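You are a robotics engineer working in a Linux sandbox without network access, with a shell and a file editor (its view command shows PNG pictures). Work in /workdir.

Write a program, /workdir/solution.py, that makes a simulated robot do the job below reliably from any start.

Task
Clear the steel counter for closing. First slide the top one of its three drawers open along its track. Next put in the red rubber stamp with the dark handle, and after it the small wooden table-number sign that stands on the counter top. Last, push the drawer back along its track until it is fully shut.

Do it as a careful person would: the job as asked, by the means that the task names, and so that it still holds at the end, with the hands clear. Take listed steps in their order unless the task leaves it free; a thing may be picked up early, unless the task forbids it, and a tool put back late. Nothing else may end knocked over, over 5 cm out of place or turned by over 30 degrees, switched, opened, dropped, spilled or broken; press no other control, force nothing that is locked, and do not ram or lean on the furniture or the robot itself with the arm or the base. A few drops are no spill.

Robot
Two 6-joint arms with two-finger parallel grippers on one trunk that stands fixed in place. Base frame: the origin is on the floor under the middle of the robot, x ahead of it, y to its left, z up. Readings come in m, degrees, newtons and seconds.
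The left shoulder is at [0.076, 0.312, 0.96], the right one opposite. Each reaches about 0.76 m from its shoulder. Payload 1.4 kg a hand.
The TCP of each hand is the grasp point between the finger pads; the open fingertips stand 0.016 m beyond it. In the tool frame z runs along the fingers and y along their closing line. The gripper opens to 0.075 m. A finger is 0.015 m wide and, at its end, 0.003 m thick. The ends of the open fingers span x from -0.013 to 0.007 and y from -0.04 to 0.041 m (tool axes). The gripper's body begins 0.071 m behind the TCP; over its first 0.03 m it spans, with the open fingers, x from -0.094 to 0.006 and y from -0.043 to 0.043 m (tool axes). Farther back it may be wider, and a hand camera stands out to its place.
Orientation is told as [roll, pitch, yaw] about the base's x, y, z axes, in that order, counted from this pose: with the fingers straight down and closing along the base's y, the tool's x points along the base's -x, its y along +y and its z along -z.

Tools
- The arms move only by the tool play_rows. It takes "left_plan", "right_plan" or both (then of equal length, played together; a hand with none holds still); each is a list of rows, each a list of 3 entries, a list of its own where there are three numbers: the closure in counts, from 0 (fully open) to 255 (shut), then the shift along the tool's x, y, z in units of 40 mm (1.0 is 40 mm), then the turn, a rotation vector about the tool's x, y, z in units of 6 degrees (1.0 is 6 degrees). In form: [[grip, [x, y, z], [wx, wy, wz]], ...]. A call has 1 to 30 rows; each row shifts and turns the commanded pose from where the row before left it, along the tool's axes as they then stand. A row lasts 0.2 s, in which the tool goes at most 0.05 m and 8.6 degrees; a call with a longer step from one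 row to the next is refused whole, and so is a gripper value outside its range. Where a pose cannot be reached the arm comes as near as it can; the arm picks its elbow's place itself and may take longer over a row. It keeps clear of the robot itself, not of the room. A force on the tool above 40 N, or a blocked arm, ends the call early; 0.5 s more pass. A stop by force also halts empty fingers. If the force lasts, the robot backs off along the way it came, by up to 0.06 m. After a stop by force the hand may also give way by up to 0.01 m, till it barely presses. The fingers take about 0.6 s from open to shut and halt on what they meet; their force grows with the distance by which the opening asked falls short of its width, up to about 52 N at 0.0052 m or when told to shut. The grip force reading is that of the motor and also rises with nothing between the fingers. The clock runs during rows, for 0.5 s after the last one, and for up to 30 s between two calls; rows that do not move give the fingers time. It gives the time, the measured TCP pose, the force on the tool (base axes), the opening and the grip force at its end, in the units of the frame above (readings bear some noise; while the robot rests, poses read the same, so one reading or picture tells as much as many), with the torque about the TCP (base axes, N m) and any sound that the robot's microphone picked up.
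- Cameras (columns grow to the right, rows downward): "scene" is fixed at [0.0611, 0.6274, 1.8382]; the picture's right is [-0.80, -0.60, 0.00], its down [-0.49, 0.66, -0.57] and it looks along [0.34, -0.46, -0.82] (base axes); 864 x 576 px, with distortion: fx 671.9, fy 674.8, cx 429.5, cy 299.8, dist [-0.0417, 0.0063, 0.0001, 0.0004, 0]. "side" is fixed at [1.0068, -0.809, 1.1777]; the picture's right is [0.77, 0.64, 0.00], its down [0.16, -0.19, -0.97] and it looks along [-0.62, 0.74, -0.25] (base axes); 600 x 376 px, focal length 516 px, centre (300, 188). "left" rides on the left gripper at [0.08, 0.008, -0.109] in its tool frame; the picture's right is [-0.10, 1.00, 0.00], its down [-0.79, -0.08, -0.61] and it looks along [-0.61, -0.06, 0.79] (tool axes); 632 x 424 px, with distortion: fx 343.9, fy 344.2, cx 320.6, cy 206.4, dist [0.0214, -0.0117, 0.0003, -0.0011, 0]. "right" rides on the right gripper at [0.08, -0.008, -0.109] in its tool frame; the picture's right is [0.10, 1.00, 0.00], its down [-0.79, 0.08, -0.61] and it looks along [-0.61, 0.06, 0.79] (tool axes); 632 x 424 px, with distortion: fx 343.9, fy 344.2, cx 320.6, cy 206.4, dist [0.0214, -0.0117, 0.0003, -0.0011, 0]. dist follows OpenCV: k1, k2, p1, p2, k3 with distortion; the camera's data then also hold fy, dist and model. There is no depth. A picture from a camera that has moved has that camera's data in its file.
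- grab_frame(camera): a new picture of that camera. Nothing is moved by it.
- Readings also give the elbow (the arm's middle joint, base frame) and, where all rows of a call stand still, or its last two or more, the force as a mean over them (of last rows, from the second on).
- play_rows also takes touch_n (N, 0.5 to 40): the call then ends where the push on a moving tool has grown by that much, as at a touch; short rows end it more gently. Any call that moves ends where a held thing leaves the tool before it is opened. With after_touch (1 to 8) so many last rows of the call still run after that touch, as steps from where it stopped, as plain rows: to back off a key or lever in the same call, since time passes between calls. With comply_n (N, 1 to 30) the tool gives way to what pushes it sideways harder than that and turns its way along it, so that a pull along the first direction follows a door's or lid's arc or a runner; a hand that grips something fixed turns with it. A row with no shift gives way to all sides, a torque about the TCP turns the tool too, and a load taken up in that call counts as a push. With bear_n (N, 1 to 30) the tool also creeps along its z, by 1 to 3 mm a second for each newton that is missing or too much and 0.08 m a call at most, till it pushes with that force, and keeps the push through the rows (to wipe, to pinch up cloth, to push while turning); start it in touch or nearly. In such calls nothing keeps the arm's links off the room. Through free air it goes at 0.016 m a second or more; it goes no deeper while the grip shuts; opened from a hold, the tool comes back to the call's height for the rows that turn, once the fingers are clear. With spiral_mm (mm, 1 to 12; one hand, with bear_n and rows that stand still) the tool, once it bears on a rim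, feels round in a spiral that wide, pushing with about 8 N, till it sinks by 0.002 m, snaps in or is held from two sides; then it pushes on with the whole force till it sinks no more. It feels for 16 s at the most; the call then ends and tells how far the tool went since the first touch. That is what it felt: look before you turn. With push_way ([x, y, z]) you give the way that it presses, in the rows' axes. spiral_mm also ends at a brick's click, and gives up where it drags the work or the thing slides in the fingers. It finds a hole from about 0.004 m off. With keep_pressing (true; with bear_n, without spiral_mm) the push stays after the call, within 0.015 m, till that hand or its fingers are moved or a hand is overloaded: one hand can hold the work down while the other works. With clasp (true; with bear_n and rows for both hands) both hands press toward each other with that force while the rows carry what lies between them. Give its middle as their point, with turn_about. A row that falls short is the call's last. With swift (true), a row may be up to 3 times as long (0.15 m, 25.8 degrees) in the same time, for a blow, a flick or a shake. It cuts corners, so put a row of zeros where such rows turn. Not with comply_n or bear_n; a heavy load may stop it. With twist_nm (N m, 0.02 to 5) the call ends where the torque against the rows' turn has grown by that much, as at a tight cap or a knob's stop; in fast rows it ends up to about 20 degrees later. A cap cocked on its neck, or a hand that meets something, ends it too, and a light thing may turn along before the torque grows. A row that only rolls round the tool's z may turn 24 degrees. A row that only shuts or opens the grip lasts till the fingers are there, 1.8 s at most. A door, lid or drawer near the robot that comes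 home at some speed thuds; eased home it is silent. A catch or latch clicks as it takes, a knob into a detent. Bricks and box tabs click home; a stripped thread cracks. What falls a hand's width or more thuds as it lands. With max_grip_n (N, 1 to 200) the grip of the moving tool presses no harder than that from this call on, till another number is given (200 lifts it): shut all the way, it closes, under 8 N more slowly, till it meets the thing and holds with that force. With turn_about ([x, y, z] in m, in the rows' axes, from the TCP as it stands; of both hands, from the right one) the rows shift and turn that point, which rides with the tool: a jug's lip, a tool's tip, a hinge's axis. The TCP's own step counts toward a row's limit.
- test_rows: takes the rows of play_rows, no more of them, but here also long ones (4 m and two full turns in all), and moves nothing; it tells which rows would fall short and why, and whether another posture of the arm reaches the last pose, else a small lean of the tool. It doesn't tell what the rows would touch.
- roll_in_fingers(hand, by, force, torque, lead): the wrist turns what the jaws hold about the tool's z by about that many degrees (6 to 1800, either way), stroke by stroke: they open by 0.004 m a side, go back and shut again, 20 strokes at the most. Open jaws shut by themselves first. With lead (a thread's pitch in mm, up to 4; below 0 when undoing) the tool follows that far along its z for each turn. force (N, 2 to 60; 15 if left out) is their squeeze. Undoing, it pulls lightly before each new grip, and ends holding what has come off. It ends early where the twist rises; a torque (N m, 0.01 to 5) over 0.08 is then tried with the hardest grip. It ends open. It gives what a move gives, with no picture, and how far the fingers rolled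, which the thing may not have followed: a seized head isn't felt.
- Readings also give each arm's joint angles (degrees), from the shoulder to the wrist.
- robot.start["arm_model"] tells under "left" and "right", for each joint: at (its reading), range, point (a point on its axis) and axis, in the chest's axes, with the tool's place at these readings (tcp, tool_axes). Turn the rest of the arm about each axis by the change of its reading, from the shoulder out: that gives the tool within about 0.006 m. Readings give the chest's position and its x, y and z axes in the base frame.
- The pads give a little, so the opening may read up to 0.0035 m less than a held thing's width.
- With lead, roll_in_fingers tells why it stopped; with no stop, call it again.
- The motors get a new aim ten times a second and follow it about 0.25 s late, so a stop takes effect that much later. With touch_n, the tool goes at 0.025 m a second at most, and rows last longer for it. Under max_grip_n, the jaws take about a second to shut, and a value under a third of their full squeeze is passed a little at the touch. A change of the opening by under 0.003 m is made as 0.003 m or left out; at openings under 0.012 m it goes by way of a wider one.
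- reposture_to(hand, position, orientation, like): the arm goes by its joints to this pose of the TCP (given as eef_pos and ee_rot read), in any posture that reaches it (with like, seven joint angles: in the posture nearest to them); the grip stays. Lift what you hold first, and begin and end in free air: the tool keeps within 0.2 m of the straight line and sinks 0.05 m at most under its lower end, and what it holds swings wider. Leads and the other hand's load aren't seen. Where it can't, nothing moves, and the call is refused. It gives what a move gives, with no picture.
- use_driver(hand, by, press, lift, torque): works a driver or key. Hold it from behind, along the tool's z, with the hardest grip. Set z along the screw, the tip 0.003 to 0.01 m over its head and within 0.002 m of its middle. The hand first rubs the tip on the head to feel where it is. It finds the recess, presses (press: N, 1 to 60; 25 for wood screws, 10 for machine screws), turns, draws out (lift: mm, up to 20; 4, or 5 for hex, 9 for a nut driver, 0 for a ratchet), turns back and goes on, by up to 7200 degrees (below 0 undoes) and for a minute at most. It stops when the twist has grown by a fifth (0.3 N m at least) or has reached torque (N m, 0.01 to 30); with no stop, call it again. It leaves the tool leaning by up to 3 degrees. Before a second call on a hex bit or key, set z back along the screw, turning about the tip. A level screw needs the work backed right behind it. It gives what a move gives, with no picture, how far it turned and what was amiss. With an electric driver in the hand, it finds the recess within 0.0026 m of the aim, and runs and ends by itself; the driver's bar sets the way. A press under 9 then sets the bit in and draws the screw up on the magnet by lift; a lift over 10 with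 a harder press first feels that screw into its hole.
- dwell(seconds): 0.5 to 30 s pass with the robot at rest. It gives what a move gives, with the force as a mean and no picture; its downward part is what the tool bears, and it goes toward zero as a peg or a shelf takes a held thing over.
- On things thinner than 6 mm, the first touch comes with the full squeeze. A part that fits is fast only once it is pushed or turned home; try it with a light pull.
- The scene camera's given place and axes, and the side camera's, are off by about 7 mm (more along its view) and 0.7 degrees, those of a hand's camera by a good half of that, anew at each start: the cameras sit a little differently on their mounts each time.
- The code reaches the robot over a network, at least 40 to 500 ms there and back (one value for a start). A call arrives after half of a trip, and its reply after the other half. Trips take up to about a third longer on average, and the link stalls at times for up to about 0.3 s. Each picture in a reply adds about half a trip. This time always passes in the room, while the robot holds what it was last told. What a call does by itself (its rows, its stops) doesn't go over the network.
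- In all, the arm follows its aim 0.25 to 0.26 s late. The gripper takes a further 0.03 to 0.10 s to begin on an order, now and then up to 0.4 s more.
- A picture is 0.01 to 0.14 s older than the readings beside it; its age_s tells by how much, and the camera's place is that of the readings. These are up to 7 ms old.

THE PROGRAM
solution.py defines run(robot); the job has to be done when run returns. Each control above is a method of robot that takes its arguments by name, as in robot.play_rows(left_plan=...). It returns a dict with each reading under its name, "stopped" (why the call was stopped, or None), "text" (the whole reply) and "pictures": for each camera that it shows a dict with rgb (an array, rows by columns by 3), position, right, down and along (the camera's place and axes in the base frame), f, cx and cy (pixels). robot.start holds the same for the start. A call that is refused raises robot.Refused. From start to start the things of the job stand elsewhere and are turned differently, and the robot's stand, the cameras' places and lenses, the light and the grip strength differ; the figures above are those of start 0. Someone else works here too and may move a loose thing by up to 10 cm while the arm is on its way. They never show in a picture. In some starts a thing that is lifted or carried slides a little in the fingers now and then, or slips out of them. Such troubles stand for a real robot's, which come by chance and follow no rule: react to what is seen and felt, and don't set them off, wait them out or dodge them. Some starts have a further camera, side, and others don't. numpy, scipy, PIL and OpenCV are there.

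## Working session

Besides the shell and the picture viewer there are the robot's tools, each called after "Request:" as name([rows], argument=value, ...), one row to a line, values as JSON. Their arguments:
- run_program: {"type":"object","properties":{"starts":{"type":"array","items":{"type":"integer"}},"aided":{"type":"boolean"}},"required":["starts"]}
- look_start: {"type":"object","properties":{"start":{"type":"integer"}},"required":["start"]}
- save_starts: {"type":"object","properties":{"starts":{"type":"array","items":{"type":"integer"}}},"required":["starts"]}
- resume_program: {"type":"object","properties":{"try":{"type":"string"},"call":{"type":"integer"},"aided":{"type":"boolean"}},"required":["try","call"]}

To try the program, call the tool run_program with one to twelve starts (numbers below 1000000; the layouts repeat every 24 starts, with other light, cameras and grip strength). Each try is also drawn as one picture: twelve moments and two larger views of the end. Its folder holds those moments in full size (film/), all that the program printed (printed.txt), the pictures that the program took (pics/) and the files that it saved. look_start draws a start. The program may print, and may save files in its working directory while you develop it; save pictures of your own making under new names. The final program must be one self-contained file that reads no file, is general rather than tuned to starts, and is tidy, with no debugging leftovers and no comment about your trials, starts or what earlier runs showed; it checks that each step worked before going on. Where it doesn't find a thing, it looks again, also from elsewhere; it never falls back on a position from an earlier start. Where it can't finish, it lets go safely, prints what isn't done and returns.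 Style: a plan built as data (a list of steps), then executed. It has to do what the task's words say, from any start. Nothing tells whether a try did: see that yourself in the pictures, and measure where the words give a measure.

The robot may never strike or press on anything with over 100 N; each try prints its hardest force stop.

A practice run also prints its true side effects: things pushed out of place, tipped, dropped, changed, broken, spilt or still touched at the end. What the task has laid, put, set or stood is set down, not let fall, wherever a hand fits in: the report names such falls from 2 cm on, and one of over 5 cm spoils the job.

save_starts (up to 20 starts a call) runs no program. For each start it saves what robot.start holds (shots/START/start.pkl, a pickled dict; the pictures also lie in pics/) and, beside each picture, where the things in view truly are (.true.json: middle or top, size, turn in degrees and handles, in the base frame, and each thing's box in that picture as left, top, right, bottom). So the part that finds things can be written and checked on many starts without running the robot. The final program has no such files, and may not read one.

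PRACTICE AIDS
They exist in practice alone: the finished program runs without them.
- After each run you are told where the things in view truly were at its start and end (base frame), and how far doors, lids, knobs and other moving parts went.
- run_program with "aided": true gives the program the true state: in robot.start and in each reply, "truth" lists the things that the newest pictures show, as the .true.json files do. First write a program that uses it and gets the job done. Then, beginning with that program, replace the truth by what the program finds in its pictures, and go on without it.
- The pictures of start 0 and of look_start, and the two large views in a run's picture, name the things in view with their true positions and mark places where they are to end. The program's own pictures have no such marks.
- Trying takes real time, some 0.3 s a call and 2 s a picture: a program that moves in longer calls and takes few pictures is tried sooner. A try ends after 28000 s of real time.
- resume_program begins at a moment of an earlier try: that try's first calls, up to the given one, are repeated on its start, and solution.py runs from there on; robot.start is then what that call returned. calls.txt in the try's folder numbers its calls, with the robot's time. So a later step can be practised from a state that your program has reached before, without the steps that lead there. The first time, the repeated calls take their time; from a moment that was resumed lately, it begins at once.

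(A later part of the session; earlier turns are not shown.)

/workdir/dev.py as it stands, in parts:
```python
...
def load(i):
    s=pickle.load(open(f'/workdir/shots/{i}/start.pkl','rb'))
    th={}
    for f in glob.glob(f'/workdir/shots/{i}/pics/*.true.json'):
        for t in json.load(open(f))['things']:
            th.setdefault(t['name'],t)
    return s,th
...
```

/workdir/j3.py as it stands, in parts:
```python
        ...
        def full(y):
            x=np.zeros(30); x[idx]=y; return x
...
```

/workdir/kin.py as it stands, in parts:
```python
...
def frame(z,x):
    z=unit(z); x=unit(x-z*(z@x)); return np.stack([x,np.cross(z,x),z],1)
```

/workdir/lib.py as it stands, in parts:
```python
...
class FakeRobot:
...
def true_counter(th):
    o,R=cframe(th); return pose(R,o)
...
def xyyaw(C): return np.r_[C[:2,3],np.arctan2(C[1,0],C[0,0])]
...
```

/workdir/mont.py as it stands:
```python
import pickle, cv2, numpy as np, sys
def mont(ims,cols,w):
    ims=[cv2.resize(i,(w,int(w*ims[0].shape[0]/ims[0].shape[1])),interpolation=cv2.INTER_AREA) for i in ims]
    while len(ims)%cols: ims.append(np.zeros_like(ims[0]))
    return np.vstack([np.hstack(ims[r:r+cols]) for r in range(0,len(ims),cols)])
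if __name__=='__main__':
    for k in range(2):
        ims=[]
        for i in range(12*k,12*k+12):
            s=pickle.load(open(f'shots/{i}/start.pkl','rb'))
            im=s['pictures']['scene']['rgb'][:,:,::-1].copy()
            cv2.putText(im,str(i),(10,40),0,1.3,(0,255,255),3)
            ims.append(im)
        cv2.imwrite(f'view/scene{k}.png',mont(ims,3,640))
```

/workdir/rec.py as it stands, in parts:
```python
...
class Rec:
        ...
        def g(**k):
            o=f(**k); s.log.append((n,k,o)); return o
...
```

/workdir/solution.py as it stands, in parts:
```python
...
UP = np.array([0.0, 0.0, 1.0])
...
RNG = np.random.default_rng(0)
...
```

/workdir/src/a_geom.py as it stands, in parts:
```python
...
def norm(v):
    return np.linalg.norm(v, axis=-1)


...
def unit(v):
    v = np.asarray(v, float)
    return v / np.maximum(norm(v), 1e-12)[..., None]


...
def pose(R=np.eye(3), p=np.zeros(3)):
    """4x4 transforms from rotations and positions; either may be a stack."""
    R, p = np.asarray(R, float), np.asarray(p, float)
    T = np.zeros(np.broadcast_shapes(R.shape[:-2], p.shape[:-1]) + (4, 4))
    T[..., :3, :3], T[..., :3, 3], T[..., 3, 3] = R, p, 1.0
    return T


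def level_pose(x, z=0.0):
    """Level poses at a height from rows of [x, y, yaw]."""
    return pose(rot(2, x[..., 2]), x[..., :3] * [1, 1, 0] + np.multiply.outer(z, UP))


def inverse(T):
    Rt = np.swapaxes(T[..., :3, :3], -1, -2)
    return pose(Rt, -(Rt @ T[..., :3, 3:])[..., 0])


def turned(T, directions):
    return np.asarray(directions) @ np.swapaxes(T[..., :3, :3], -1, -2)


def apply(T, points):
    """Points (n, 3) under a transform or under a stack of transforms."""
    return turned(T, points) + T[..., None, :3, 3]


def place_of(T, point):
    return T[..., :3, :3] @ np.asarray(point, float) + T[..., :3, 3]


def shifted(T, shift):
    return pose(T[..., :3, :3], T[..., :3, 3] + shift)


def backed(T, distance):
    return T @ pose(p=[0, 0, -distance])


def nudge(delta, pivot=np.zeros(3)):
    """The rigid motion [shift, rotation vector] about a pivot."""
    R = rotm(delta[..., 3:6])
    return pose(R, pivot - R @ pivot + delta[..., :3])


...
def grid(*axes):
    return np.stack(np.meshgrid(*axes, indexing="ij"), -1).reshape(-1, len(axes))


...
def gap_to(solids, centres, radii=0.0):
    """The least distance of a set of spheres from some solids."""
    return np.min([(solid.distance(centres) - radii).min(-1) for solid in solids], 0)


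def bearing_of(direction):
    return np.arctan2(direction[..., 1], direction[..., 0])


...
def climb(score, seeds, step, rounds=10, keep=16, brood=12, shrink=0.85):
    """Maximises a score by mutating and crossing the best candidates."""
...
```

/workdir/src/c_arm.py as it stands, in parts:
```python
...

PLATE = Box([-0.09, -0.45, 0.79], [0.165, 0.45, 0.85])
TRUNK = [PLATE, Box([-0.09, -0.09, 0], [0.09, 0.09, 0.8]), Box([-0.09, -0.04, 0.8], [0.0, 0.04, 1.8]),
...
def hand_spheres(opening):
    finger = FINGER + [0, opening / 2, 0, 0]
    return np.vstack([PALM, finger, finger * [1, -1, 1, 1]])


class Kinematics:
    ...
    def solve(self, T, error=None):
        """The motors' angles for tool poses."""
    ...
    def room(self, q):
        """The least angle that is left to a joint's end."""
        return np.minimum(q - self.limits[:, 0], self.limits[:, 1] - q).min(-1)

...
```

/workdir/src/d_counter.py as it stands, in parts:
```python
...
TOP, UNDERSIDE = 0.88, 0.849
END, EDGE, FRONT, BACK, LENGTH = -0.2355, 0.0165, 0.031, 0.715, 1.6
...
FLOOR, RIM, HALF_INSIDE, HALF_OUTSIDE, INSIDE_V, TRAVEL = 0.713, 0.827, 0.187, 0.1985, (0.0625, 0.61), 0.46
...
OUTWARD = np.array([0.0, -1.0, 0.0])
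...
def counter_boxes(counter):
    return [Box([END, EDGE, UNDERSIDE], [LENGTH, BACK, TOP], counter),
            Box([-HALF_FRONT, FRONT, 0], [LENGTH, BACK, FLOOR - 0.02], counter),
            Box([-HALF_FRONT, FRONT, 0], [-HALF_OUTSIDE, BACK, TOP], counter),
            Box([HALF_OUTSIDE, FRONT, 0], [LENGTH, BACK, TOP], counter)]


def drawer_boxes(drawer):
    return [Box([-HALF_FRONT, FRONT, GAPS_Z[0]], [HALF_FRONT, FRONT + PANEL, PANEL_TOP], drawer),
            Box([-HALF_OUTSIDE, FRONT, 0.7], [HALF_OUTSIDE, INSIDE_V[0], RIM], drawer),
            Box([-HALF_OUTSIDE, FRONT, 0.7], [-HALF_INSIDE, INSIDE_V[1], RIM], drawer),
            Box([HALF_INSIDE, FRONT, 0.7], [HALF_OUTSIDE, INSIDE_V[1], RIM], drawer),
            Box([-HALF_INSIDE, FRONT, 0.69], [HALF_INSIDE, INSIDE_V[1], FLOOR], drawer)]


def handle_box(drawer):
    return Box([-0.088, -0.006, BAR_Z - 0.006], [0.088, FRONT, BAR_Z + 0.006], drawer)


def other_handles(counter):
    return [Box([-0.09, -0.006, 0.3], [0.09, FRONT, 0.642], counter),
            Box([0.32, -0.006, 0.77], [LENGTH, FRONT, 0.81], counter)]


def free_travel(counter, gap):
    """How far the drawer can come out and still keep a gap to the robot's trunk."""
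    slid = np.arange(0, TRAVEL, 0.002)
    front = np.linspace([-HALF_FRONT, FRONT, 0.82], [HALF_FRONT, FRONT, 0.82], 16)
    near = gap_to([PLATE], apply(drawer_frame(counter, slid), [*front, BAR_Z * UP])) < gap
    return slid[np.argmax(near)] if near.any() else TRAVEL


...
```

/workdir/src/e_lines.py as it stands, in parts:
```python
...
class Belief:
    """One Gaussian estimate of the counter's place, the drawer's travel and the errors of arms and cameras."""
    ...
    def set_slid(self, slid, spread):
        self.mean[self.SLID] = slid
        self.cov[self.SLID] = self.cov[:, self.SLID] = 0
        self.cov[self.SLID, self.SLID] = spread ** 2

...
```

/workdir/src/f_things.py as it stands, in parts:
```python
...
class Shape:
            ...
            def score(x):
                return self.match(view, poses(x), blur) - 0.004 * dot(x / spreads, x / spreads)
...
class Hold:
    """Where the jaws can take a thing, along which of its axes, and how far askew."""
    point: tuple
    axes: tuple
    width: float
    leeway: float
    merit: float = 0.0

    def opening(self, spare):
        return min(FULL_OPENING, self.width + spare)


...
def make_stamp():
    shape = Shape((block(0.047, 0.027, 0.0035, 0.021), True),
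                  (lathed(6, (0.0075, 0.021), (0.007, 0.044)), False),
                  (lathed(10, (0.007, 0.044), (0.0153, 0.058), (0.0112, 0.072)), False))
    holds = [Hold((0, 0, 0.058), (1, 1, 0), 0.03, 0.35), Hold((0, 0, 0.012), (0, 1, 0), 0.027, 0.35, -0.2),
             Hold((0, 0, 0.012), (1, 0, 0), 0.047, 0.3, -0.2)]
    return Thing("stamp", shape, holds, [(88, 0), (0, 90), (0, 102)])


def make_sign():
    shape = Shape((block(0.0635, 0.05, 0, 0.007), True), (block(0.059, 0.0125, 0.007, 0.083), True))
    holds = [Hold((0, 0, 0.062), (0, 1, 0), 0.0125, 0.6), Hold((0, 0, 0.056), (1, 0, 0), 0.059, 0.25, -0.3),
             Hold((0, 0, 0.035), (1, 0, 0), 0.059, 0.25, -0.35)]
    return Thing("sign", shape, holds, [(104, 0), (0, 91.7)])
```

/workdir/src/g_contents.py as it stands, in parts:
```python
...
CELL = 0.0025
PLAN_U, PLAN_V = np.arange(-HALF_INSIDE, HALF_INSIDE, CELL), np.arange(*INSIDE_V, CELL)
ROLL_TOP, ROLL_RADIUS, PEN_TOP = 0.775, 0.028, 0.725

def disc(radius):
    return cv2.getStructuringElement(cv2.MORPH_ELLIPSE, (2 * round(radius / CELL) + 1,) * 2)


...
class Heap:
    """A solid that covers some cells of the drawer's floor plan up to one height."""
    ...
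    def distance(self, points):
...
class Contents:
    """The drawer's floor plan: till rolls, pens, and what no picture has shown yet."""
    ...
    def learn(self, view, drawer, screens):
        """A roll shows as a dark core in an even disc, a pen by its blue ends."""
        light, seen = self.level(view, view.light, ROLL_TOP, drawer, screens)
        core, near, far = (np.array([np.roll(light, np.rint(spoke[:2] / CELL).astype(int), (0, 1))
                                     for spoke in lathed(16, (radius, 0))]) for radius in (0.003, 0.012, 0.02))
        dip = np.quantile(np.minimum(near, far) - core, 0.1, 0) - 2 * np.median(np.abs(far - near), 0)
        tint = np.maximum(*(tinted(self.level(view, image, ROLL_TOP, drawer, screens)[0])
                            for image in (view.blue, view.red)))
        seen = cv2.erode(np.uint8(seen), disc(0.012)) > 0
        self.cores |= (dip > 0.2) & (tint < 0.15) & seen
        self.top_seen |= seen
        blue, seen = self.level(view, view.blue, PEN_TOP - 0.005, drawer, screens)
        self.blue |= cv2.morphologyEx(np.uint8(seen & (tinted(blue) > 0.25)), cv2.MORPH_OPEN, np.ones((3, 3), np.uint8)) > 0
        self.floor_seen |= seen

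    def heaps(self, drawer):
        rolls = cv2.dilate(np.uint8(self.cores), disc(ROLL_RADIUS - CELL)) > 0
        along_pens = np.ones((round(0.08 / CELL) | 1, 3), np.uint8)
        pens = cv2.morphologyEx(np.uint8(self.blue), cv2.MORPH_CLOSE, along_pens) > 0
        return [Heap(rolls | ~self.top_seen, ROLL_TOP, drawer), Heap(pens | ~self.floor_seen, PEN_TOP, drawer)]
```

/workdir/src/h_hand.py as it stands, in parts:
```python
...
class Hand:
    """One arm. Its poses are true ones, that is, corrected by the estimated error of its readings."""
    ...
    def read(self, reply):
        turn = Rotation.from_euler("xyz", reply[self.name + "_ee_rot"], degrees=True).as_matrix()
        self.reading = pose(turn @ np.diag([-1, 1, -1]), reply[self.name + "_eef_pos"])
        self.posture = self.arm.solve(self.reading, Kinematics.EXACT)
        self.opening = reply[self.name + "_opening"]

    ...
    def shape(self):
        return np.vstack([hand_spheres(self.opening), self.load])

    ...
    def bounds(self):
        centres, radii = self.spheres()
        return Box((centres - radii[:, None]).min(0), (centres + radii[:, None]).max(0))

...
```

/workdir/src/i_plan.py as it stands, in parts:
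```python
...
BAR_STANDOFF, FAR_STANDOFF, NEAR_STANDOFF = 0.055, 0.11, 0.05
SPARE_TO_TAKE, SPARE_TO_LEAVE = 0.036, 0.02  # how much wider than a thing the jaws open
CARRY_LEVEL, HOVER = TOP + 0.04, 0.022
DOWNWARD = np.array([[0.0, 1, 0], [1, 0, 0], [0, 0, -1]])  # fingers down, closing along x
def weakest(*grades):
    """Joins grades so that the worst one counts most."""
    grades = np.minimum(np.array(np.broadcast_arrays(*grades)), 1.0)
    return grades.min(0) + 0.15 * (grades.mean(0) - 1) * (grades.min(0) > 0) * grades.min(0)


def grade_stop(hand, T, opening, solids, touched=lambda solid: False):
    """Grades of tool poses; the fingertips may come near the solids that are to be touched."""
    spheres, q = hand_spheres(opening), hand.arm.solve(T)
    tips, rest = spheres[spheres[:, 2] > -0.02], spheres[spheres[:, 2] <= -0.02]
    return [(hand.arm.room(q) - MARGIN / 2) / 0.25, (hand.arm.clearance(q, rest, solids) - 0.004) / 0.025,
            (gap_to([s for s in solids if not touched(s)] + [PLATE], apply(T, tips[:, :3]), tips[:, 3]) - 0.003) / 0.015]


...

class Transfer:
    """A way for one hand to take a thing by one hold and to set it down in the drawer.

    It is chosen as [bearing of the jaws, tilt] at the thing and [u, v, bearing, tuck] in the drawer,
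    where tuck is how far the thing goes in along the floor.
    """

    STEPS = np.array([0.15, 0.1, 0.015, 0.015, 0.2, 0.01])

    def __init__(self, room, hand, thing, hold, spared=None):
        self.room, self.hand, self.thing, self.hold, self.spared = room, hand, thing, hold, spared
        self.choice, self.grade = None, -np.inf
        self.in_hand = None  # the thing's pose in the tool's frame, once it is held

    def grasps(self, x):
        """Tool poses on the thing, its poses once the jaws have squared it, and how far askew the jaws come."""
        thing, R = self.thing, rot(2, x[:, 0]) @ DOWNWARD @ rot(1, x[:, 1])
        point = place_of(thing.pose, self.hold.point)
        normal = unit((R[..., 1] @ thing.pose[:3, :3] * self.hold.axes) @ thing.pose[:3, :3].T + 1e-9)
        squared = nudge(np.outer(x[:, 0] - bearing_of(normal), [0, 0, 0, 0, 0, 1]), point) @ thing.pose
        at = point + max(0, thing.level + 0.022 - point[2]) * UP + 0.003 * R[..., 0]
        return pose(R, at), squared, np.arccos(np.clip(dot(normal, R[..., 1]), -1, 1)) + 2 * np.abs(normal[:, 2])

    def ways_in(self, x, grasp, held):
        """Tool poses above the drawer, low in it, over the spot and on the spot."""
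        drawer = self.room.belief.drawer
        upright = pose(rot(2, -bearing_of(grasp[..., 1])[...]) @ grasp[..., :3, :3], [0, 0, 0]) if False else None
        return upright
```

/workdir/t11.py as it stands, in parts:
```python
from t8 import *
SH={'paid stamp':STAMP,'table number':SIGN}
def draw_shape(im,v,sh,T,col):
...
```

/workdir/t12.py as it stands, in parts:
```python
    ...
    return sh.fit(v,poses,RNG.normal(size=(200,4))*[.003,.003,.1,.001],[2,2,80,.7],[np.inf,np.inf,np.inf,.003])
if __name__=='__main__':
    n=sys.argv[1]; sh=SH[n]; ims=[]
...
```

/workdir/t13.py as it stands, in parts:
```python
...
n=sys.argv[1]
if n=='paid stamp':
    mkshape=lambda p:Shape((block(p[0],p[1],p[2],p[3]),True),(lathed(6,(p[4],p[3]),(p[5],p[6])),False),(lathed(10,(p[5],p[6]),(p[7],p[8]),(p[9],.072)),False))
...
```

```bash
cd /workdir && python - <<'E'
p='src/i_plan.py'; s=open(p).read()
s=s.replace("    return grades.min(0) + 0.15 * (grades.mean(0) - 1) * (grades.min(0) > 0) * grades.min(0)\n","    return grades.min(0) - 0.15 * (1 - grades.mean(0))\n")
s=s[:s.index('class Transfer')]
s+='''class Transfer:
    """A way for one hand to take a thing by one hold and to set it down in the drawer.

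    It is chosen as [bearing of the jaws, tilt] at the thing and [u, v, bearing, tuck] in the drawer,
    where tuck is how far the thing goes in along the floor.
    """

    STEPS = np.array([0.15, 0.1, 0.015, 0.015, 0.2, 0.01])

    def __init__(self, room, hand, thing, hold):
        self.room, self.hand, self.thing, self.hold = room, hand, thing, hold
        self.choice, self.grade = np.zeros(6), -np.inf
        self.spared = None  # points in the drawer that the next thing will need
        self.rest = self.in_hand = None  # once it is held: how it rested, and its pose in the tool's frame

    def grasps(self, x):
        """Tool poses on the thing, its poses once the jaws have squared it, and how far askew the jaws come."""
        thing, R = self.thing, rot(2, x[:, 0]) @ DOWNWARD @ rot(1, x[:, 1])
        point = place_of(thing.pose, self.hold.point)
        normal = unit((R[..., 1] @ thing.pose[:3, :3] * self.hold.axes) @ thing.pose[:3, :3].T + 1e-9)
        squared = nudge(np.outer(x[:, 0] - bearing_of(normal), [0, 0, 0, 0, 0, 1]), point) @ thing.pose
        at = point + max(0, thing.level + 0.022 - point[2]) * UP + 0.003 * R[..., 0]
        return pose(R, at), squared, np.arccos(np.clip(dot(normal, R[..., 1]), -1, 1)) + np.abs(normal[:, 2])

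    def carried(self, x):
        if self.in_hand is not None:
            return self.rest, self.in_hand
        grasp, squared, _ = self.grasps(x)
        return shifted(squared, -self.thing.level * UP), inverse(grasp) @ squared

    def ways_in(self, x):
        """Tool poses above the drawer, low in it, over the spot and on the spot."""
        drawer, (rest, in_hand) = self.room.belief.drawer, self.carried(x)
        grip = rest @ inverse(in_hand)
        grip = pose(rot(2, -bearing_of(grip[..., 1])) @ grip[..., :3, :3], grip[..., :3, 3] * UP)
        spot, out = drawer @ level_pose(x[:, 2:5], FLOOR) @ grip, np.maximum(x[:, 5:], 0) * turned(drawer, OUTWARD)
        return [shifted(spot, shift) for shift in (out + (CARRY_LEVEL - FLOOR) * UP, out + HOVER * UP, HOVER * UP, 0)]

    def grade_grasp(self, x, solids):
        grasp, _, askew = self.grasps(x)
        opening, level = self.hold.opening(SPARE_TO_TAKE), self.thing.level
        spheres = hand_spheres(opening)
        own_gap = gap_to(self.thing.solids(), apply(grasp, spheres[:, :3]), spheres[:, 3])
        grades = [self.hold.merit, (own_gap + 0.003) / 0.008, 1.2 - askew / self.hold.leeway * 1.2,
                  (1.35 - np.abs(x[:, 1])) / 0.9]
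        for T in (backed(grasp, FAR_STANDOFF), grasp, shifted(grasp, (CARRY_LEVEL - level) * UP)):
            grades += grade_stop(self.hand, T, opening, solids, lambda solid: solid.top < level + 0.002)
        return grades

    def grade_way_in(self, x, solids):
        above, low, _, spot = self.ways_in(x)
        standing = [solid for solid in solids if solid.top > FLOOR + 0.002]
        skin = apply(self.carried(x)[1], self.thing.shape.skin)
        grades = [1 - np.abs(x[:, 5]) / 0.15, (HALF_INSIDE - np.abs(x[:, 2])) / 0.03, (x[:, 3] - INSIDE_V[0]) / 0.03]
        for T in (shifted(low, 0.06 * UP), shifted(low, 0.12 * UP), low, spot):
            grades.append((gap_to(standing, skin @ np.swapaxes(T[:, :3, :3], 1, 2) + T[:, None, :3, 3]) - 0.002) / 0.02)
        for T in (above, shifted(low, 0.09 * UP), low, spot, backed(spot, NEAR_STANDOFF)):
            grades += grade_stop(self.hand, T, self.hold.opening(SPARE_TO_LEAVE), solids,
                                 lambda solid: solid.top < FLOOR + 0.002)
        return grades

    def improve(self, seeds, score, steps, rounds):
        solids = self.room.solids(self.hand, but=self.thing)

        def grade(x):
            grades = self.grade_way_in(x, solids) + (self.grade_grasp(x, solids) if self.in_hand is None else [])
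            return weakest(*grades)

        def roomy(x):
            if self.spared is None:
                return grade(x)
            apart = np.minimum(norm(x[:, None, 2:4] - self.spared[:, :2]).min(1) / 0.09, 1)
            return np.minimum(grade(x)[:, None] * np.c_[0.3 + 0.7 * apart, apart * 0 + 1], np.inf).min(1)

        self.choice = climb(lambda x: roomy(x) + score(x), seeds, steps, rounds=rounds, keep=10)[0][0]
        self.grade = grade(self.choice[None])[0]
        return self

    def choose(self, to_beat):
        """Searches the whole range, unless no grasp has a grade above to_beat."""
        grasps = grid(np.radians(np.arange(0, 360, 10)), np.radians(np.arange(-70, 71, 10)))
        if self.in_hand is None:
            grades = weakest(*self.grade_grasp(grasps, self.room.solids(self.hand, but=self.thing)))
            if grades.max() < to_beat:
                return self
            grasps = grasps[grades > grades.max() - 0.6]
        spots = RNG.uniform([-HALF_INSIDE, INSIDE_V[0], 0, -0.02],
                            [HALF_INSIDE, self.room.belief.slid + 0.05, 2 * np.pi, 0.04], (12000, 4))
        seeds = np.c_[grasps[RNG.integers(len(grasps), size=len(spots))], spots]
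        above, _, _, spot = self.ways_in(seeds)
        reach = np.minimum(*(self.hand.arm.room(self.hand.arm.solve(T)) for T in (above, spot)))
        heaps = self.room.contents.heaps(self.room.belief.drawer)
        bare = gap_to(heaps, spot[:, None, :3, 3] * [1, 1, 0] + FLOOR * UP)
        seeds = seeds[np.argsort(-np.minimum(np.minimum(reach / 0.15, bare / 0.025), 1 + RNG.random(len(seeds))))[:700]]
        return self.improve(seeds, lambda x: 0, self.STEPS, 14)

    def adjust(self):
        """Fits the choice to what has been seen since, changing it as little as will do."""
        old = self.choice
        seeds = old + RNG.normal(size=(80, 6)) * self.STEPS * np.linspace(0, 1, 80)[:, None]
        return self.improve(seeds, lambda x: -0.04 * norm((x - old) / self.STEPS), self.STEPS / 3, 3)

    @property
    def grasp(self):
        return self.grasps(self.choice[None])[0][0]

    @property
    def way_in(self):
        return [T[0] for T in self.ways_in(self.choice[None])]

    def needed_room(self):
        """Points of the thing and of the low parts of the hand at the spot, in the drawer's frame."""
        spot = inverse(self.room.belief.drawer) @ self.way_in[-1]
        skin = apply(self.carried(self.choice[None])[1][0], self.thing.shape.skin)
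        points = apply(spot, np.vstack([skin, hand_spheres(self.hold.opening(SPARE_TO_LEAVE))[:, :3]]))
        return points[points[:, 2] < FLOOR + 0.11]


def plan_transfer(room, thing, spared=None):
    """The best transfer of a thing over both hands and all its holds."""
    best = None
    for hold in thing.holds:
        for hand in room.hands.values():
            transfer = Transfer(room, hand, thing, hold)
            transfer.spared = spared
            transfer.choose(max(best.grade, -0.3) if best else -0.3)
            if best is None or transfer.grade > best.grade:
                best = transfer
    return best
'''
s=s.replace('''            return np.minimum(grade(x)[:, None] * np.c_[0.3 + 0.7 * apart, apart * 0 + 1], np.inf).min(1)
''','''            value = grade(x)
            return np.minimum(value, value * (0.3 + 0.7 * apart))
''')
open(p,'w').write(s)
p='src/f_things.py'; s=open(p).read()
s=s.replace('merit: float = 0.0','merit: float = 1.0  # the best grade that it can get').replace('0.35, -0.2)','0.35, 0.45)').replace('0.3, -0.2)','0.3, 0.4)').replace('0.25, -0.3)','0.25, 0.45)').replace('0.25, -0.35)','0.25, 0.35)')
open(p,'w').write(s)
E
cat > src/j_room.py <<'E'
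# ---------------------------------------------------------------- the room as far as it is known

CLUTTER_TOP = TOP + 0.11  # how high other things may stand on the counter


class Room:
    """What is known of the room, and the looking that keeps it up to date."""

    def __init__(self, robot):
        self.robot = robot
        self.hands = {name: Hand(robot, name) for name in ("left", "right")}
        self.fixed = [name for name in ("scene", "side") if name in robot.start["pictures"]]
        self.things = {thing.name: thing for thing in (make_sign(), make_stamp())}
        self.belief = None
        self.contents = Contents()

    def other(self, hand):
        return next(other for other in self.hands.values() if other is not hand)

    def furniture(self):
        return counter_boxes(self.belief.counter) + drawer_boxes(self.belief.drawer)

    def clutter(self):
        """The counter's top counts as taken, except round the things that are to be cleared from it."""
        counter = self.belief.counter
        places = [place_of(inverse(counter) @ t.pose, t.shape.middle) for t in self.things.values() if t.level == TOP]
        u, v, _ = np.max(places, 0) + 0.11 if places else (END, EDGE, 0)
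        return [Box([max(u, END), EDGE, TOP], [LENGTH, BACK, CLUTTER_TOP], counter),
                Box([END, max(v, EDGE), TOP], [LENGTH, BACK, CLUTTER_TOP], counter)]

    def solids(self, hand, but=None):
        """All that a hand has to keep clear of."""
        counter, drawer = self.belief.counter, self.belief.drawer
        solids = self.furniture() + other_handles(counter) + [handle_box(drawer)] + self.clutter()
        solids += [s for t in self.things.values() if t.level and t is not but for s in t.solids()]
        return solids + self.contents.heaps(drawer) + [self.other(hand).bounds()]
E
cat > t14.py <<'E'
from lib import *
def fake_room(i,shift=0,seed=0,gap=.012):
    s,th=load(i); R=Room(FakeRobot(s)); C=true_counter(th); R.belief=Belief(xyyaw(C)); R.belief.set_slid(min(.40,free_travel(C,gap)),.001)
    c=R.contents; U,W=np.meshgrid(PLAN_U,PLAN_V,indexing='ij')
    c.top_seen[:]=W<R.belief.slid+.0165+.045; c.floor_seen[:]=W<R.belief.slid+.0165+.08
    for u in(.031,.113):
        for v in(.105,.182,.26): c.cores|=np.hypot(U-u,W-v)<.005
    c.blue|=(U>-.165)&(U<-.035)&(W>.078)&(W<.184)
    rng=np.random.default_rng(seed*100+i)
    for k,n in(('stamp','paid stamp'),('sign','table number')):
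        t=R.things[k]; t.pose=level_pose(np.r_[th[n]['centre'][:2],np.radians(th[n]['yaw'])],TOP); t.level=TOP
    if shift:
        for t in R.things.values():
            while True:
                a=rng.uniform(0,6.28); P=shifted(t.pose,shift*np.array([np.cos(a),np.sin(a),0])); l=place_of(inverse(C),P[:3,3])
                if l[0]>END+.03 and l[1]>EDGE+.03 and all(norm(P[:3,3]-o.pose[:3,3])>.075 for o in R.things.values() if o is not t): break
            t.pose=P@pose(rot(2,rng.uniform(-.5,.5)))
    for n,h in R.hands.items(): h.posture=np.radians([70 if n=='left' else -70,0,0,88,0,0])
    return R
def desc(T):
    c=T.choice; return '%s h%d g %.2f tilt %3.0f spot (%4.0f,%3.0f) tuck %2.0f'%(T.hand.name[0],T.thing.holds.index(T.hold),T.grade,np.degrees(c[1]),c[2]*1e3,c[3]*1e3,max(0,c[5])*1e3)
if __name__=='__main__':
    shift=float(sys.argv[1])
    for i in eval(sys.argv[2]):
        R=fake_room(i,shift); st,sg=R.things['stamp'],R.things['sign']; t=time.time()
        st.level=None; A=plan_transfer(R,sg); st.level=TOP
        B=plan_transfer(R,st,A.needed_room())
        st.pose=B.way_in[-1]@B.carried(B.choice[None])[1][0]; st.level=FLOOR
        D=plan_transfer(R,sg)
        print('%2d slid %.3f %4.1fs'%(i,R.belief.slid,time.time()-t),desc(A),'| stamp',desc(B),'| sign',desc(D),flush=True)
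E
export OMP_NUM_THREADS=1; python t14.py 0 'range(0,24,2)' > ca.txt & python t14.py 0 'range(1,24,2)' > cb.txt; wait; sort -n ca.txt cb.txt
```

```text
 0 slid 0.400  4.7s l h0 g 1.00 tilt -24 spot (-119,327) tuck  0 | stamp l h0 g 0.67 tilt -43 spot ( -38,226) tuck  0 | sign l h0 g 1.00 tilt -24 spot (-120,311) tuck  0
 1 slid 0.400  4.7s l h0 g 1.00 tilt -26 spot (-118,312) tuck  0 | stamp l h0 g 0.64 tilt -44 spot (  39,340) tuck  0 | sign l h0 g 1.00 tilt -25 spot (-118,308) tuck  0
 2 slid 0.400  6.9s l h1 g 0.45 tilt -22 spot (-121,320) tuck  1 | stamp l h0 g 0.59 tilt -46 spot ( -37,217) tuck  0 | sign l h1 g 0.45 tilt -24 spot (-120,306) tuck  0
 3 slid 0.400  4.7s l h0 g 1.00 tilt -23 spot (-123,329) tuck  0 | stamp l h0 g 0.63 tilt -44 spot (  39,341) tuck  0 | sign l h0 g 1.00 tilt -23 spot (-121,333) tuck  0
 4 slid 0.400  6.8s r h0 g 0.81 tilt -35 spot ( -76,312) tuck  1 | stamp l h0 g 1.00 tilt -21 spot (-124,332) tuck  0 | sign r h0 g 0.81 tilt -35 spot ( -44,270) tuck  0
 5 slid 0.400  6.9s l h1 g 0.45 tilt -22 spot (-121,320) tuck  1 | stamp l h0 g 0.64 tilt -36 spot (-108,228) tuck  0 | sign l h1 g 0.45 tilt -23 spot (-121,323) tuck  0
 6 slid 0.400  4.5s l h0 g 0.72 tilt -37 spot (-107,319) tuck 37 | stamp l h0 g 0.63 tilt -44 spot (  39,341) tuck  0 | sign l h0 g 0.72 tilt -36 spot (-107,307) tuck 27
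 7 slid 0.400  6.9s l h1 g 0.45 tilt -24 spot (-119,303) tuck  0 | stamp l h0 g 0.55 tilt -49 spot (  41,341) tuck  2 | sign l h1 g 0.45 tilt -23 spot (-121,320) tuck  0
 8 slid 0.400  4.5s l h0 g 1.00 tilt -24 spot (-121,311) tuck  0 | stamp l h0 g 1.00 tilt -23 spot (-120,320) tuck  0 | sign l h0 g 0.79 tilt -34 spot (-108,248) tuck  0
 9 slid 0.400  4.6s l h0 g 0.81 tilt -34 spot (-109,326) tuck  0 | stamp l h0 g 0.61 tilt -46 spot (  42,343) tuck  7 | sign l h0 g 0.81 tilt -35 spot (-108,263) tuck  0
10 slid 0.294  4.4s l h0 g 1.00 tilt -24 spot (-119,230) tuck  0 | stamp l h0 g 0.78 tilt -33 spot (-110,230) tuck  0 | sign l h0 g 0.43 tilt -48 spot ( -45,260) tuck  6
11 slid 0.400  4.5s l h0 g 0.91 tilt -31 spot (-113,271) tuck  6 | stamp l h0 g 0.61 tilt -44 spot (  39,343) tuck 11 | sign l h0 g 0.90 tilt -31 spot (-112,274) tuck 13
12 slid 0.400  6.7s l h1 g 0.45 tilt -19 spot (-123,293) tuck  0 | stamp l h0 g 0.88 tilt -32 spot ( -37,216) tuck  0 | sign l h1 g 0.45 tilt -19 spot (-124,262) tuck  0
13 slid 0.400  4.5s l h0 g 0.94 tilt -29 spot (-114,284) tuck  0 | stamp l h0 g 0.95 tilt -25 spot (-118,338) tuck  7 | sign l h0 g 0.90 tilt -31 spot (-112,268) tuck  0
14 slid 0.294 10.4s l h0 g 0.98 tilt -23 spot (-122,231) tuck  0 | stamp l h0 g 0.90 tilt -28 spot (-114,225) tuck  0 | sign l h0 g 0.24 tilt -56 spot ( -41,261) tuck  0
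15 slid 0.400  4.6s l h0 g 0.45 tilt -35 spot (-106,260) tuck  0 | stamp l h0 g 0.99 tilt -22 spot (-121,337) tuck  0 | sign l h0 g 0.45 tilt -36 spot (-106,248) tuck  0
16 slid 0.194 14.4s r h1 g -0.19 tilt -24 spot ( 187,122) tuck  0 | stamp r h0 g 0.29 tilt -37 spot ( 160,125) tuck  0 | sign r h1 g -0.31 tilt -28 spot ( 159,130) tuck  0
17 slid 0.400  8.0s l h1 g 0.45 tilt -22 spot (-121,319) tuck  0 | stamp r h0 g 0.71 tilt -40 spot (  -3,344) tuck 30 | sign l h1 g 0.45 tilt -22 spot (-122,321) tuck  0
18 slid 0.400  4.6s l h0 g 0.73 tilt  39 spot ( -16,340) tuck  0 | stamp l h0 g 0.99 tilt -23 spot (-120,336) tuck  2 | sign l h0 g 0.69 tilt -37 spot (-106,251) tuck 28
19 slid 0.400  4.5s l h0 g 0.90 tilt -29 spot (-114,302) tuck  0 | stamp l h0 g 0.56 tilt -48 spot (  40,340) tuck  0 | sign l h0 g 0.90 tilt -29 spot (-113,296) tuck  0
20 slid 0.400  4.7s l h0 g 1.00 tilt -26 spot (-118,318) tuck  0 | stamp l h0 g 0.58 tilt -47 spot ( -35,218) tuck  0 | sign l h0 g 1.00 tilt -25 spot (-118,313) tuck  0
21 slid 0.400  4.5s l h0 g 1.00 tilt -22 spot (-121,333) tuck  0 | stamp l h0 g 0.60 tilt -46 spot ( -46,223) tuck  6 | sign l h0 g 1.00 tilt -24 spot (-119,322) tuck  0
22 slid 0.294  4.6s l h0 g 0.94 tilt -28 spot (-116,230) tuck  0 | stamp l h0 g 0.85 tilt -34 spot ( -37,220) tuck  2 | sign l h0 g 0.96 tilt -28 spot (-116,231) tuck  0
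23 slid 0.400  6.7s r h0 g 0.70 tilt -41 spot ( -51,333) tuck  7 | stamp l h0 g 0.97 tilt -20 spot (-126,337) tuck  0 | sign r h0 g 0.70 tilt -41 spot ( -57,281) tuck  0
```

```bash
cd /workdir && sed -i 's/\[0.165, 0.45, 0.85\]/[0.161, 0.45, 0.85]/' src/c_arm.py && sed -i 's/gap=.012/gap=.007/; s/+.0165+.045/+.0165+.08/; s/slid+.0165+.08$/slid+.0165+.12/' t14.py && cat > t15.py <<'E'
from t14 import *
R=fake_room(16); print(R.belief.slid,np.degrees(R.hands['right'].arm.limits).T)
st,sg=R.things['stamp'],R.things['sign']; st.level=None
print(xyyaw(inverse(R.belief.counter)@sg.pose),xyyaw(inverse(R.belief.counter)@st.pose))
for hn in('right','left'):
  for k in(0,1):
    T=Transfer(R,R.hands[hn],sg,sg.holds[k]); so=R.solids(T.hand,sg)
    x=grid(np.radians(np.arange(0,360,10)),np.radians(np.arange(-70,71,10))); g=weakest(*T.grade_grasp(x,so)).reshape(36,15)
    print(hn,k,'grasp by tilt',g.max(0).round(2))
    T.choose(-1); print(desc(T),T.choice); print(np.array(np.broadcast_arrays(*T.grade_way_in(T.choice[None],so)))[:,0].round(2))
    x0=x[np.argmax(g.ravel())]
    for tilt in np.radians([-60,-45,15,25,35,45]):
        def f(y): return weakest(*T.grade_way_in(np.c_[np.full(len(y),x0[0]),np.full(len(y),tilt),y],so))
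        p,v=climb(f,RNG.uniform([-.13,.2,0,0],[-.03,.24,6.28,.06],(600,4)),[.01,.01,.2,.01],rounds=8)
        print('   tilt',round(np.degrees(tilt)),round(v[0],2),p[0],np.array(np.broadcast_arrays(*T.grade_way_in(np.r_[x0[0],tilt,p[0]][None],so)))[:,0].round(1).clip(-9,1) if v[0]>-.3 else '')
E
python t15.py
```

```text
0.20600000000000002 [[-140.      -88.      -64.2515  -88.      -88.     -118.    ]
 [ 140.      118.       85.       88.       88.      118.    ]]
[-0.152   0.1478 -2.8623] [-0.1287  0.2277  0.0524]
right 0 grasp by tilt [ 0.13  0.33  0.52  0.72  0.53  0.05 -1.39 -1.86 -0.88 -0.14  0.03  0.39  0.52  0.22 -0.46]
r h0 g -0.31 tilt -36 spot ( 167,125) tuck 22 [ 1.3482 -0.6263  0.1668  0.1249  1.5689  0.0222]
[ 0.85  0.67  2.08 -0.28  1.31 -0.28 -0.28  2.99  3.3   5.97  4.42  2.42  2.65  4.49  0.12 -0.03  4.69  0.05 -0.03  4.34  1.05  1.33]
   tilt -60 -0.74 [-0.0897  0.1689  1.708   0.0154] 
   tilt -45 -0.73 [-0.1013  0.1591  1.5878  0.0168] 
   tilt 15 -0.39 [-0.0444  0.2031  0.7184  0.0397] 
   tilt 25 -0.19 [-0.0747  0.2264  0.4869  0.0406] [ 0.7  1.   1.   0.4 -0.1  0.4  0.   0.9  1.   1.   0.9  1.   1.   0.9 -0.1  1.   0.5 -0.1  1.   0.8  0.2  0.5]
   tilt 35 -0.21 [-0.1205  0.2265  0.7345  0.0412] [ 0.7  1.   1.   0.5 -0.2  0.4  0.   1.   1.   1.   1.   1.   0.8  1.  -0.2  1.   1.  -0.2  1.   1.   0.2  0.8]
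   tilt 45 -0.01 [-0.13    0.2248  0.9044  0.0434] [0.7 1.  1.  0.8 0.1 0.4 0.  1.  1.  1.  1.  1.  0.9 1.  0.  1.  1.  0.  1.  1.  0.3 1. ]
right 1 grasp by tilt [-0.5   0.31  0.44  0.44  0.44  0.38 -1.35 -1.81 -0.84 -0.72 -0.67 -0.71 -1.   -1.48 -1.99]
r h1 g -0.19 tilt -20 spot ( 187,112) tuck 11 [ 2.3737 -0.3537  0.1868  0.112   2.7423  0.0112]
[ 0.93  0.01  1.65 -0.14  1.04 -0.14 -0.14  0.67  2.92  5.55  2.28  1.27  2.57  3.43  0.09  0.49  3.65 -0.02  0.09  3.23  0.36  0.53]
   tilt -60 -0.76 [-0.0983  0.1775  1.9551  0.0402] 
   tilt -45 -0.73 [-0.1017  0.1407  1.5353 -0.0034] 
   tilt 15 -0.31 [-0.0551  0.2182  0.3305  0.0329] 
   tilt 25 -0.25 [-0.0646  0.2257  0.3343  0.0334] [ 0.8  1.   1.   0.8 -0.2  0.4  0.3  0.2  0.8  0.2  0.2  0.7  0.2  0.2 -0.2  1.  -0.2  0.2  1.   0.1 -0.1  0.8]
   tilt 35 -0.36 [-0.123   0.2293  0.7025  0.0417] 
   tilt 45 -0.28 [-0.1226  0.2237  0.8805  0.0419] [ 0.7  1.   1.   0.7 -0.   0.4 -0.2  1.   1.   1.   1.   0.7 -0.2  1.  -0.2  1.   1.  -0.2  1.   1.  -0.2  1. ]
left 0 grasp by tilt [ 0.13  0.33  0.52  0.72  0.92 -1.03 -1.13 -1.6  -1.52 -1.04 -0.3  -0.33 -0.49 -0.57 -0.6 ]
l h0 g -0.72 tilt -44 spot (-103,144) tuck  0 [ 1.0029 -0.7668 -0.1035  0.1439  1.5585 -0.0001]
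[ 1.    2.78  2.71  2.58  2.56  0.4  -0.7   1.    1.59  4.67  2.59  1.59  3.36  3.15  0.94  3.4   3.2   0.45  1.99  4.03  0.43  1.88]
   tilt -60 -0.74 [-0.0903  0.1605  1.5717  0.0018] 
   tilt -45 -0.73 [-0.1012  0.1528  1.5408  0.013 ] 
   tilt 15 -0.86 [-0.1567  0.1924  5.284  -0.0589] 
   tilt 25 -0.84 [-0.1428  0.2183  5.3748  0.0223] 
   tilt 35 -0.88 [-0.1553  0.1958  5.3303  0.0148] 
   tilt 45 -0.96 [-0.0681  0.2255  5.4036  0.0204] 
left 1 grasp by tilt [-1.34 -1.13 -1.09 -1.17 -1.08 -1.23 -1.34 -1.64 -1.54 -1.34 -0.98 -1.03 -1.31 -1.41 -2.14]
l h1 g -0.75 tilt -50 spot ( -99,141) tuck 15 [ 6.1729 -0.8653 -0.0989  0.141   1.2257  0.0154]
[ 0.9   2.94  2.62  1.1   1.75  0.4  -0.7   2.15  0.99  2.76  3.27  0.79  2.54  3.65  0.39  0.9   3.8   0.01  1.63  4.74 -0.21  1.17]
   tilt -60 -0.74 [-0.0895  0.1464  1.584   0.0057] 
   tilt -45 -0.73 [-0.0996  0.1437  1.5019  0.0036] 
   tilt 15 -1.08 [-0.1058  0.1772  5.3804  0.0082] 
   tilt 25 -1.09 [-0.0404  0.1655  5.2458  0.0029] 
   tilt 35 -1.1 [-0.0628  0.243   5.5544  0.074 ] 
   tilt 45 -1.04 [-0.0674  0.2198  5.3773  0.0284] 
```

```bash
cd /workdir && python - <<'E'
def sub(p,a,b):
    s=open(p).read(); assert a in s,(p,a); open(p,'w').write(s.replace(a,b))
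p='src/g_contents.py'
s=open(p).read(); s=s[:s.index('    def heaps')]
s+='''    def pens(self, drawer):
        between_ends = np.ones((round(0.08 / CELL) | 1, round(0.03 / CELL) | 1), np.uint8)
        padded = cv2.morphologyEx(np.pad(np.uint8(self.blue), 20), cv2.MORPH_CLOSE, between_ends)
        return Heap(padded[20:-20, 20:-20] > 0, PEN_TOP, drawer)

    def heaps(self, drawer):
        rolls = cv2.dilate(np.uint8(self.cores), disc(ROLL_RADIUS - CELL)) > 0
        return [Heap(rolls | ~self.top_seen, ROLL_TOP, drawer), Heap(~self.floor_seen, PEN_TOP + 0.005, drawer),
                self.pens(drawer)]
'''
s=s.replace('0.775, 0.028, 0.725','0.775, 0.028, 0.723').replace('PEN_TOP - 0.005, drawer, screens','PEN_TOP - 0.003, drawer, screens')
open(p,'w').write(s)
p='src/i_plan.py'
s=open(p).read(); s=s[:s.index('class Transfer')]
s+='''class Transfer:
    """A way for one hand to take a thing by one hold and to set it down on a level in the drawer.

    It is chosen as [bearing of the jaws, tilt] at the thing and [u, v, bearing, tuck] in the drawer,
    where tuck is how far the thing goes in along the floor.
    """

    STEPS = np.array([0.15, 0.1, 0.015, 0.015, 0.2, 0.01])

    def __init__(self, room, hand, thing, hold, level, spared):
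        self.room, self.hand, self.thing, self.hold, self.level = room, hand, thing, hold, level
        self.spared = spared  # points in the drawer that the next thing will need, or None
        self.choice, self.grade = np.zeros(6), -np.inf
        self.rest = self.in_hand = None  # once it is held: how it rested, and its pose in the tool's frame

    def grasps(self, x):
        """Tool poses on the thing, its poses once the jaws have squared it, and how far askew the jaws come."""
        thing, R = self.thing, rot(2, x[:, 0]) @ DOWNWARD @ rot(1, x[:, 1])
        point = place_of(thing.pose, self.hold.point)
        normal = unit((R[..., 1] @ thing.pose[:3, :3] * self.hold.axes) @ thing.pose[:3, :3].T + 1e-9)
        squared = nudge(np.outer(x[:, 0] - bearing_of(normal), [0, 0, 0, 0, 0, 1]), point) @ thing.pose
        at = point + max(0, thing.level + 0.022 - point[2]) * UP + 0.003 * R[..., 0]
        return pose(R, at), squared, np.arccos(np.clip(dot(normal, R[..., 1]), -1, 1)) + np.abs(normal[:, 2])

    def carried(self, x):
        if self.in_hand is not None:
            return self.rest[None], self.in_hand[None]
        grasp, squared, _ = self.grasps(x)
        return shifted(squared, -self.thing.level * UP), inverse(grasp) @ squared

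    def ways_in(self, x):
        """Tool poses above the drawer, low in it, over the spot and on the spot."""
        drawer, (rest, in_hand) = self.room.belief.drawer, self.carried(x)
        grip = rest @ inverse(in_hand)
        grip = pose(rot(2, -bearing_of(grip[:, :, 1])) @ grip[:, :3, :3], grip[:, :3, 3] * UP)
        spot, out = drawer @ level_pose(x[:, 2:5], self.level) @ grip, np.maximum(x[:, 5:], 0) * turned(drawer, OUTWARD)
        return [shifted(spot, s) for s in (out + (CARRY_LEVEL - self.level) * UP, out + HOVER * UP, HOVER * UP, 0)]

    def grade_grasp(self, x, solids):
        grasp, _, askew = self.grasps(x)
        opening, level = self.hold.opening(SPARE_TO_TAKE), self.thing.level
        spheres = hand_spheres(opening)
        own_gap = gap_to(self.thing.solids(), apply(grasp, spheres[:, :3]), spheres[:, 3])
        grades = [self.hold.merit, (own_gap + 0.003) / 0.008, 1.2 * (1 - askew / self.hold.leeway),
                  (1.35 - np.abs(x[:, 1])) / 0.9]
        for T in (backed(grasp, FAR_STANDOFF), grasp, shifted(grasp, (CARRY_LEVEL - level) * UP)):
            grades += grade_stop(self.hand, T, opening, solids, lambda solid: solid.top < level + 0.002)
        return grades

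    def grade_way_in(self, x, solids):
        def bears(solid):
            return solid.top < self.level + 0.002

        above, low, _, spot = self.ways_in(x)
        in_hand, drawer = self.carried(x)[1], self.room.belief.drawer
        grades = [1 - np.abs(x[:, 5]) / 0.15, (HALF_INSIDE - np.abs(x[:, 2])) / 0.03, (x[:, 3] - INSIDE_V[0]) / 0.03]
        for T in (shifted(low, 0.06 * UP), shifted(low, 0.12 * UP), low, spot):
            skin = apply(T @ in_hand, self.thing.shape.skin)
            grades.append((gap_to([s for s in solids if not bears(s)], skin) - 0.002) / 0.02)
        for T in (above, shifted(low, 0.09 * UP), low, spot, backed(spot, NEAR_STANDOFF)):
            grades += grade_stop(self.hand, T, self.hold.opening(SPARE_TO_LEAVE), solids, bears)
        if self.level > FLOOR:
            overhang = self.room.contents.pens(drawer).distance(skin * [1, 1, 0]).max(1)
            grades.append((0.012 - overhang) / 0.015)
        return grades

    def grades(self, x, solids):
        value = weakest(*self.grade_way_in(x, solids), *(self.grade_grasp(x, solids) if self.in_hand is None else []))
        worth = 1.0 if self.level == FLOOR else 0.3
        if self.spared is not None:
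            worth *= 0.3 + 0.7 * np.minimum(norm(x[:, None, 2:4] - self.spared[:, :2]).min(1) / 0.08, 1)
        return np.minimum(value, value * worth)

    def choose(self, to_beat=-0.3):
        """Searches the whole range, unless no grasp has a grade above to_beat."""
        solids = self.room.solids(self.hand, but=self.thing)
        grasps = grid(np.radians(np.arange(0, 360, 10)), np.radians(np.arange(-70, 71, 10)))
        if self.in_hand is None:
            grades = weakest(*self.grade_grasp(grasps, solids))
            if grades.max() < to_beat:
                return
            grasps = grasps[grades > min(grades.max() - 0.2, 0.1)]
        spots = RNG.uniform([-HALF_INSIDE, INSIDE_V[0], 0, -0.03],
                            [HALF_INSIDE, self.room.belief.slid + 0.04, 2 * np.pi, 0.05], (20000, 4))
        seeds = np.c_[grasps[RNG.integers(len(grasps), size=len(spots))], spots]
        above, _, _, spot = self.ways_in(seeds)
        reach = np.minimum(*(self.hand.arm.room(self.hand.arm.solve(T)) for T in (above, spot)))
        bare = gap_to([s for s in solids if s.top > self.level + 0.002], spot[:, None, :3, 3] * [1, 1, 0] + self.level * UP)
        promise = np.minimum(np.minimum(reach / 0.12, bare / 0.025), 1) + 0.1 * RNG.random(len(seeds))
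        pool, values = climb(lambda x: self.grades(x, solids), seeds[np.argsort(-promise)[:900]], self.STEPS, 14, 10)
        self.choice, self.grade = pool[0], values[0]

    def adjust(self):
        """Fits the choice to what has been seen since, changing it as little as will do."""
        solids, old = self.room.solids(self.hand, but=self.thing), self.choice
        seeds = old + RNG.normal(size=(80, 6)) * self.STEPS * np.linspace(0, 1, 80)[:, None]
        pool, _ = climb(lambda x: self.grades(x, solids) - 0.04 * norm((x - old) / self.STEPS), seeds, self.STEPS / 3, 3, 8)
        self.choice, self.grade = pool[0], self.grades(pool[:1], solids)[0]

    @property
    def grasp(self):
        return self.grasps(self.choice[None])[0][0]

    @property
    def way_in(self):
        return [T[0] for T in self.ways_in(self.choice[None])]

    def needed_room(self):
        """Points of the thing and of the low parts of the hand at the spot, in the drawer's frame."""
        skin = apply(self.carried(self.choice[None])[1][0], self.thing.shape.skin)
        points = np.vstack([skin, hand_spheres(self.hold.opening(SPARE_TO_LEAVE))[:, :3]])
        points = apply(inverse(self.room.belief.drawer) @ self.way_in[-1], points)
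        return points[points[:, 2] < FLOOR + 0.11]


def plan_transfer(room, thing, spared=None):
    """The best transfer of a thing: onto bare floor, or onto the pens where no hand gets at the floor."""
    best = None
    for level in (FLOOR, PEN_TOP):
        for hold in thing.holds:
            for hand in room.hands.values():
                to_beat = max(best.grade, -0.3) if best else -0.3
                transfer = Transfer(room, hand, thing, hold, level, spared)
                transfer.choose(to_beat if level == FLOOR else to_beat / 0.3)
                if best is None or transfer.grade > best.grade:
                    best = transfer
    return best
'''
open(p,'w').write(s)
E
sed -i "s/return '%s h%d g/return ('PEN ' if T.level>FLOOR else '')+'%s h%d g/" t14.py
export OMP_NUM_THREADS=1; python t14.py 0 '[8,10,14,16,22,15]' > ca.txt & python t14.py 0.1 '[0,2,5,7,10,11,14,16]' > cb.txt; wait; cat ca.txt cb.txt
```

```text
 8 slid 0.400  6.9s l h0 g 1.00 tilt -22 spot (-121,336) tuck  0 | stamp l h0 g 0.64 tilt -34 spot (-108,243) tuck  0 | sign l h0 g 1.00 tilt -24 spot (-119,325) tuck  0
10 slid 0.306  6.9s l h0 g 1.00 tilt -24 spot (-119,242) tuck  0 | stamp l h0 g 0.61 tilt -33 spot ( -37,230) tuck  0 | sign l h0 g 1.00 tilt -25 spot (-118,236) tuck  0
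14 slid 0.306  8.4s l h0 g 1.00 tilt -24 spot (-119,235) tuck  0 | stamp r h0 g 0.56 tilt -28 spot ( -51,220) tuck  4 | sign l h0 g 0.83 tilt -22 spot (-129,245) tuck  0
16 slid 0.206 24.6s PEN r h0 g 0.24 tilt -35 spot (-107,140) tuck  4 | stamp r h0 g 0.28 tilt -36 spot ( 160,138) tuck  0 | sign PEN r h0 g 0.24 tilt -35 spot (-108,132) tuck  8
22 slid 0.306  6.7s l h0 g 0.96 tilt -28 spot (-116,240) tuck  4 | stamp l h0 g 0.64 tilt -29 spot ( -37,225) tuck  0 | sign l h0 g 0.96 tilt -28 spot (-116,232) tuck  0
15 slid 0.400  6.7s l h0 g 0.45 tilt -36 spot (-105,309) tuck  0 | stamp l h0 g 0.64 tilt -44 spot (  39,341) tuck  0 | sign l h0 g 0.45 tilt -36 spot (-108,332) tuck  0
 0 slid 0.400  6.6s l h0 g 1.00 tilt -25 spot (-119,327) tuck  0 | stamp l h0 g 0.59 tilt -46 spot ( -46,226) tuck  0 | sign l h0 g 1.00 tilt -22 spot (-119,328) tuck  0
 2 slid 0.400  6.7s l h0 g 0.49 tilt -41 spot (-104,278) tuck  7 | stamp l h0 g 0.56 tilt -48 spot (  40,340) tuck  2 | sign l h0 g 0.50 tilt -43 spot (-104,331) tuck 35
 5 slid 0.400  6.7s l h0 g 0.98 tilt -27 spot (-117,333) tuck  0 | stamp l h0 g 0.62 tilt -45 spot ( -42,225) tuck  0 | sign l h0 g 0.98 tilt -27 spot (-117,296) tuck  0
 7 slid 0.400  6.8s l h0 g 1.00 tilt -24 spot (-118,323) tuck  0 | stamp l h0 g 0.63 tilt -45 spot ( -62,213) tuck  2 | sign l h0 g 1.00 tilt -23 spot (-121,324) tuck  0
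10 slid 0.306 10.7s l h0 g 0.70 tilt -37 spot (-107,229) tuck  0 | stamp l h0 g 0.32 tilt -52 spot ( -39,276) tuck  0 | sign l h0 g 0.69 tilt -38 spot (-107,227) tuck  6
11 slid 0.400  6.5s l h0 g 0.78 tilt -35 spot (-109,247) tuck 10 | stamp l h0 g 0.54 tilt -49 spot (  72,342) tuck  0 | sign l h0 g 0.79 tilt -34 spot (-108,329) tuck  4
14 slid 0.306  7.9s l h0 g 0.92 tilt -30 spot (-113,240) tuck  0 | stamp r h0 g 0.61 tilt -33 spot ( -32,230) tuck  0 | sign l h0 g 0.93 tilt -29 spot (-114,240) tuck  0
16 slid 0.206 31.7s PEN r h0 g 0.23 tilt -38 spot (-106,139) tuck  0 | stamp PEN l h0 g 0.07 tilt -42 spot (-103,148) tuck  1 | sign PEN r h1 g 0.09 tilt -12 spot ( -97, 96) tuck  0
```

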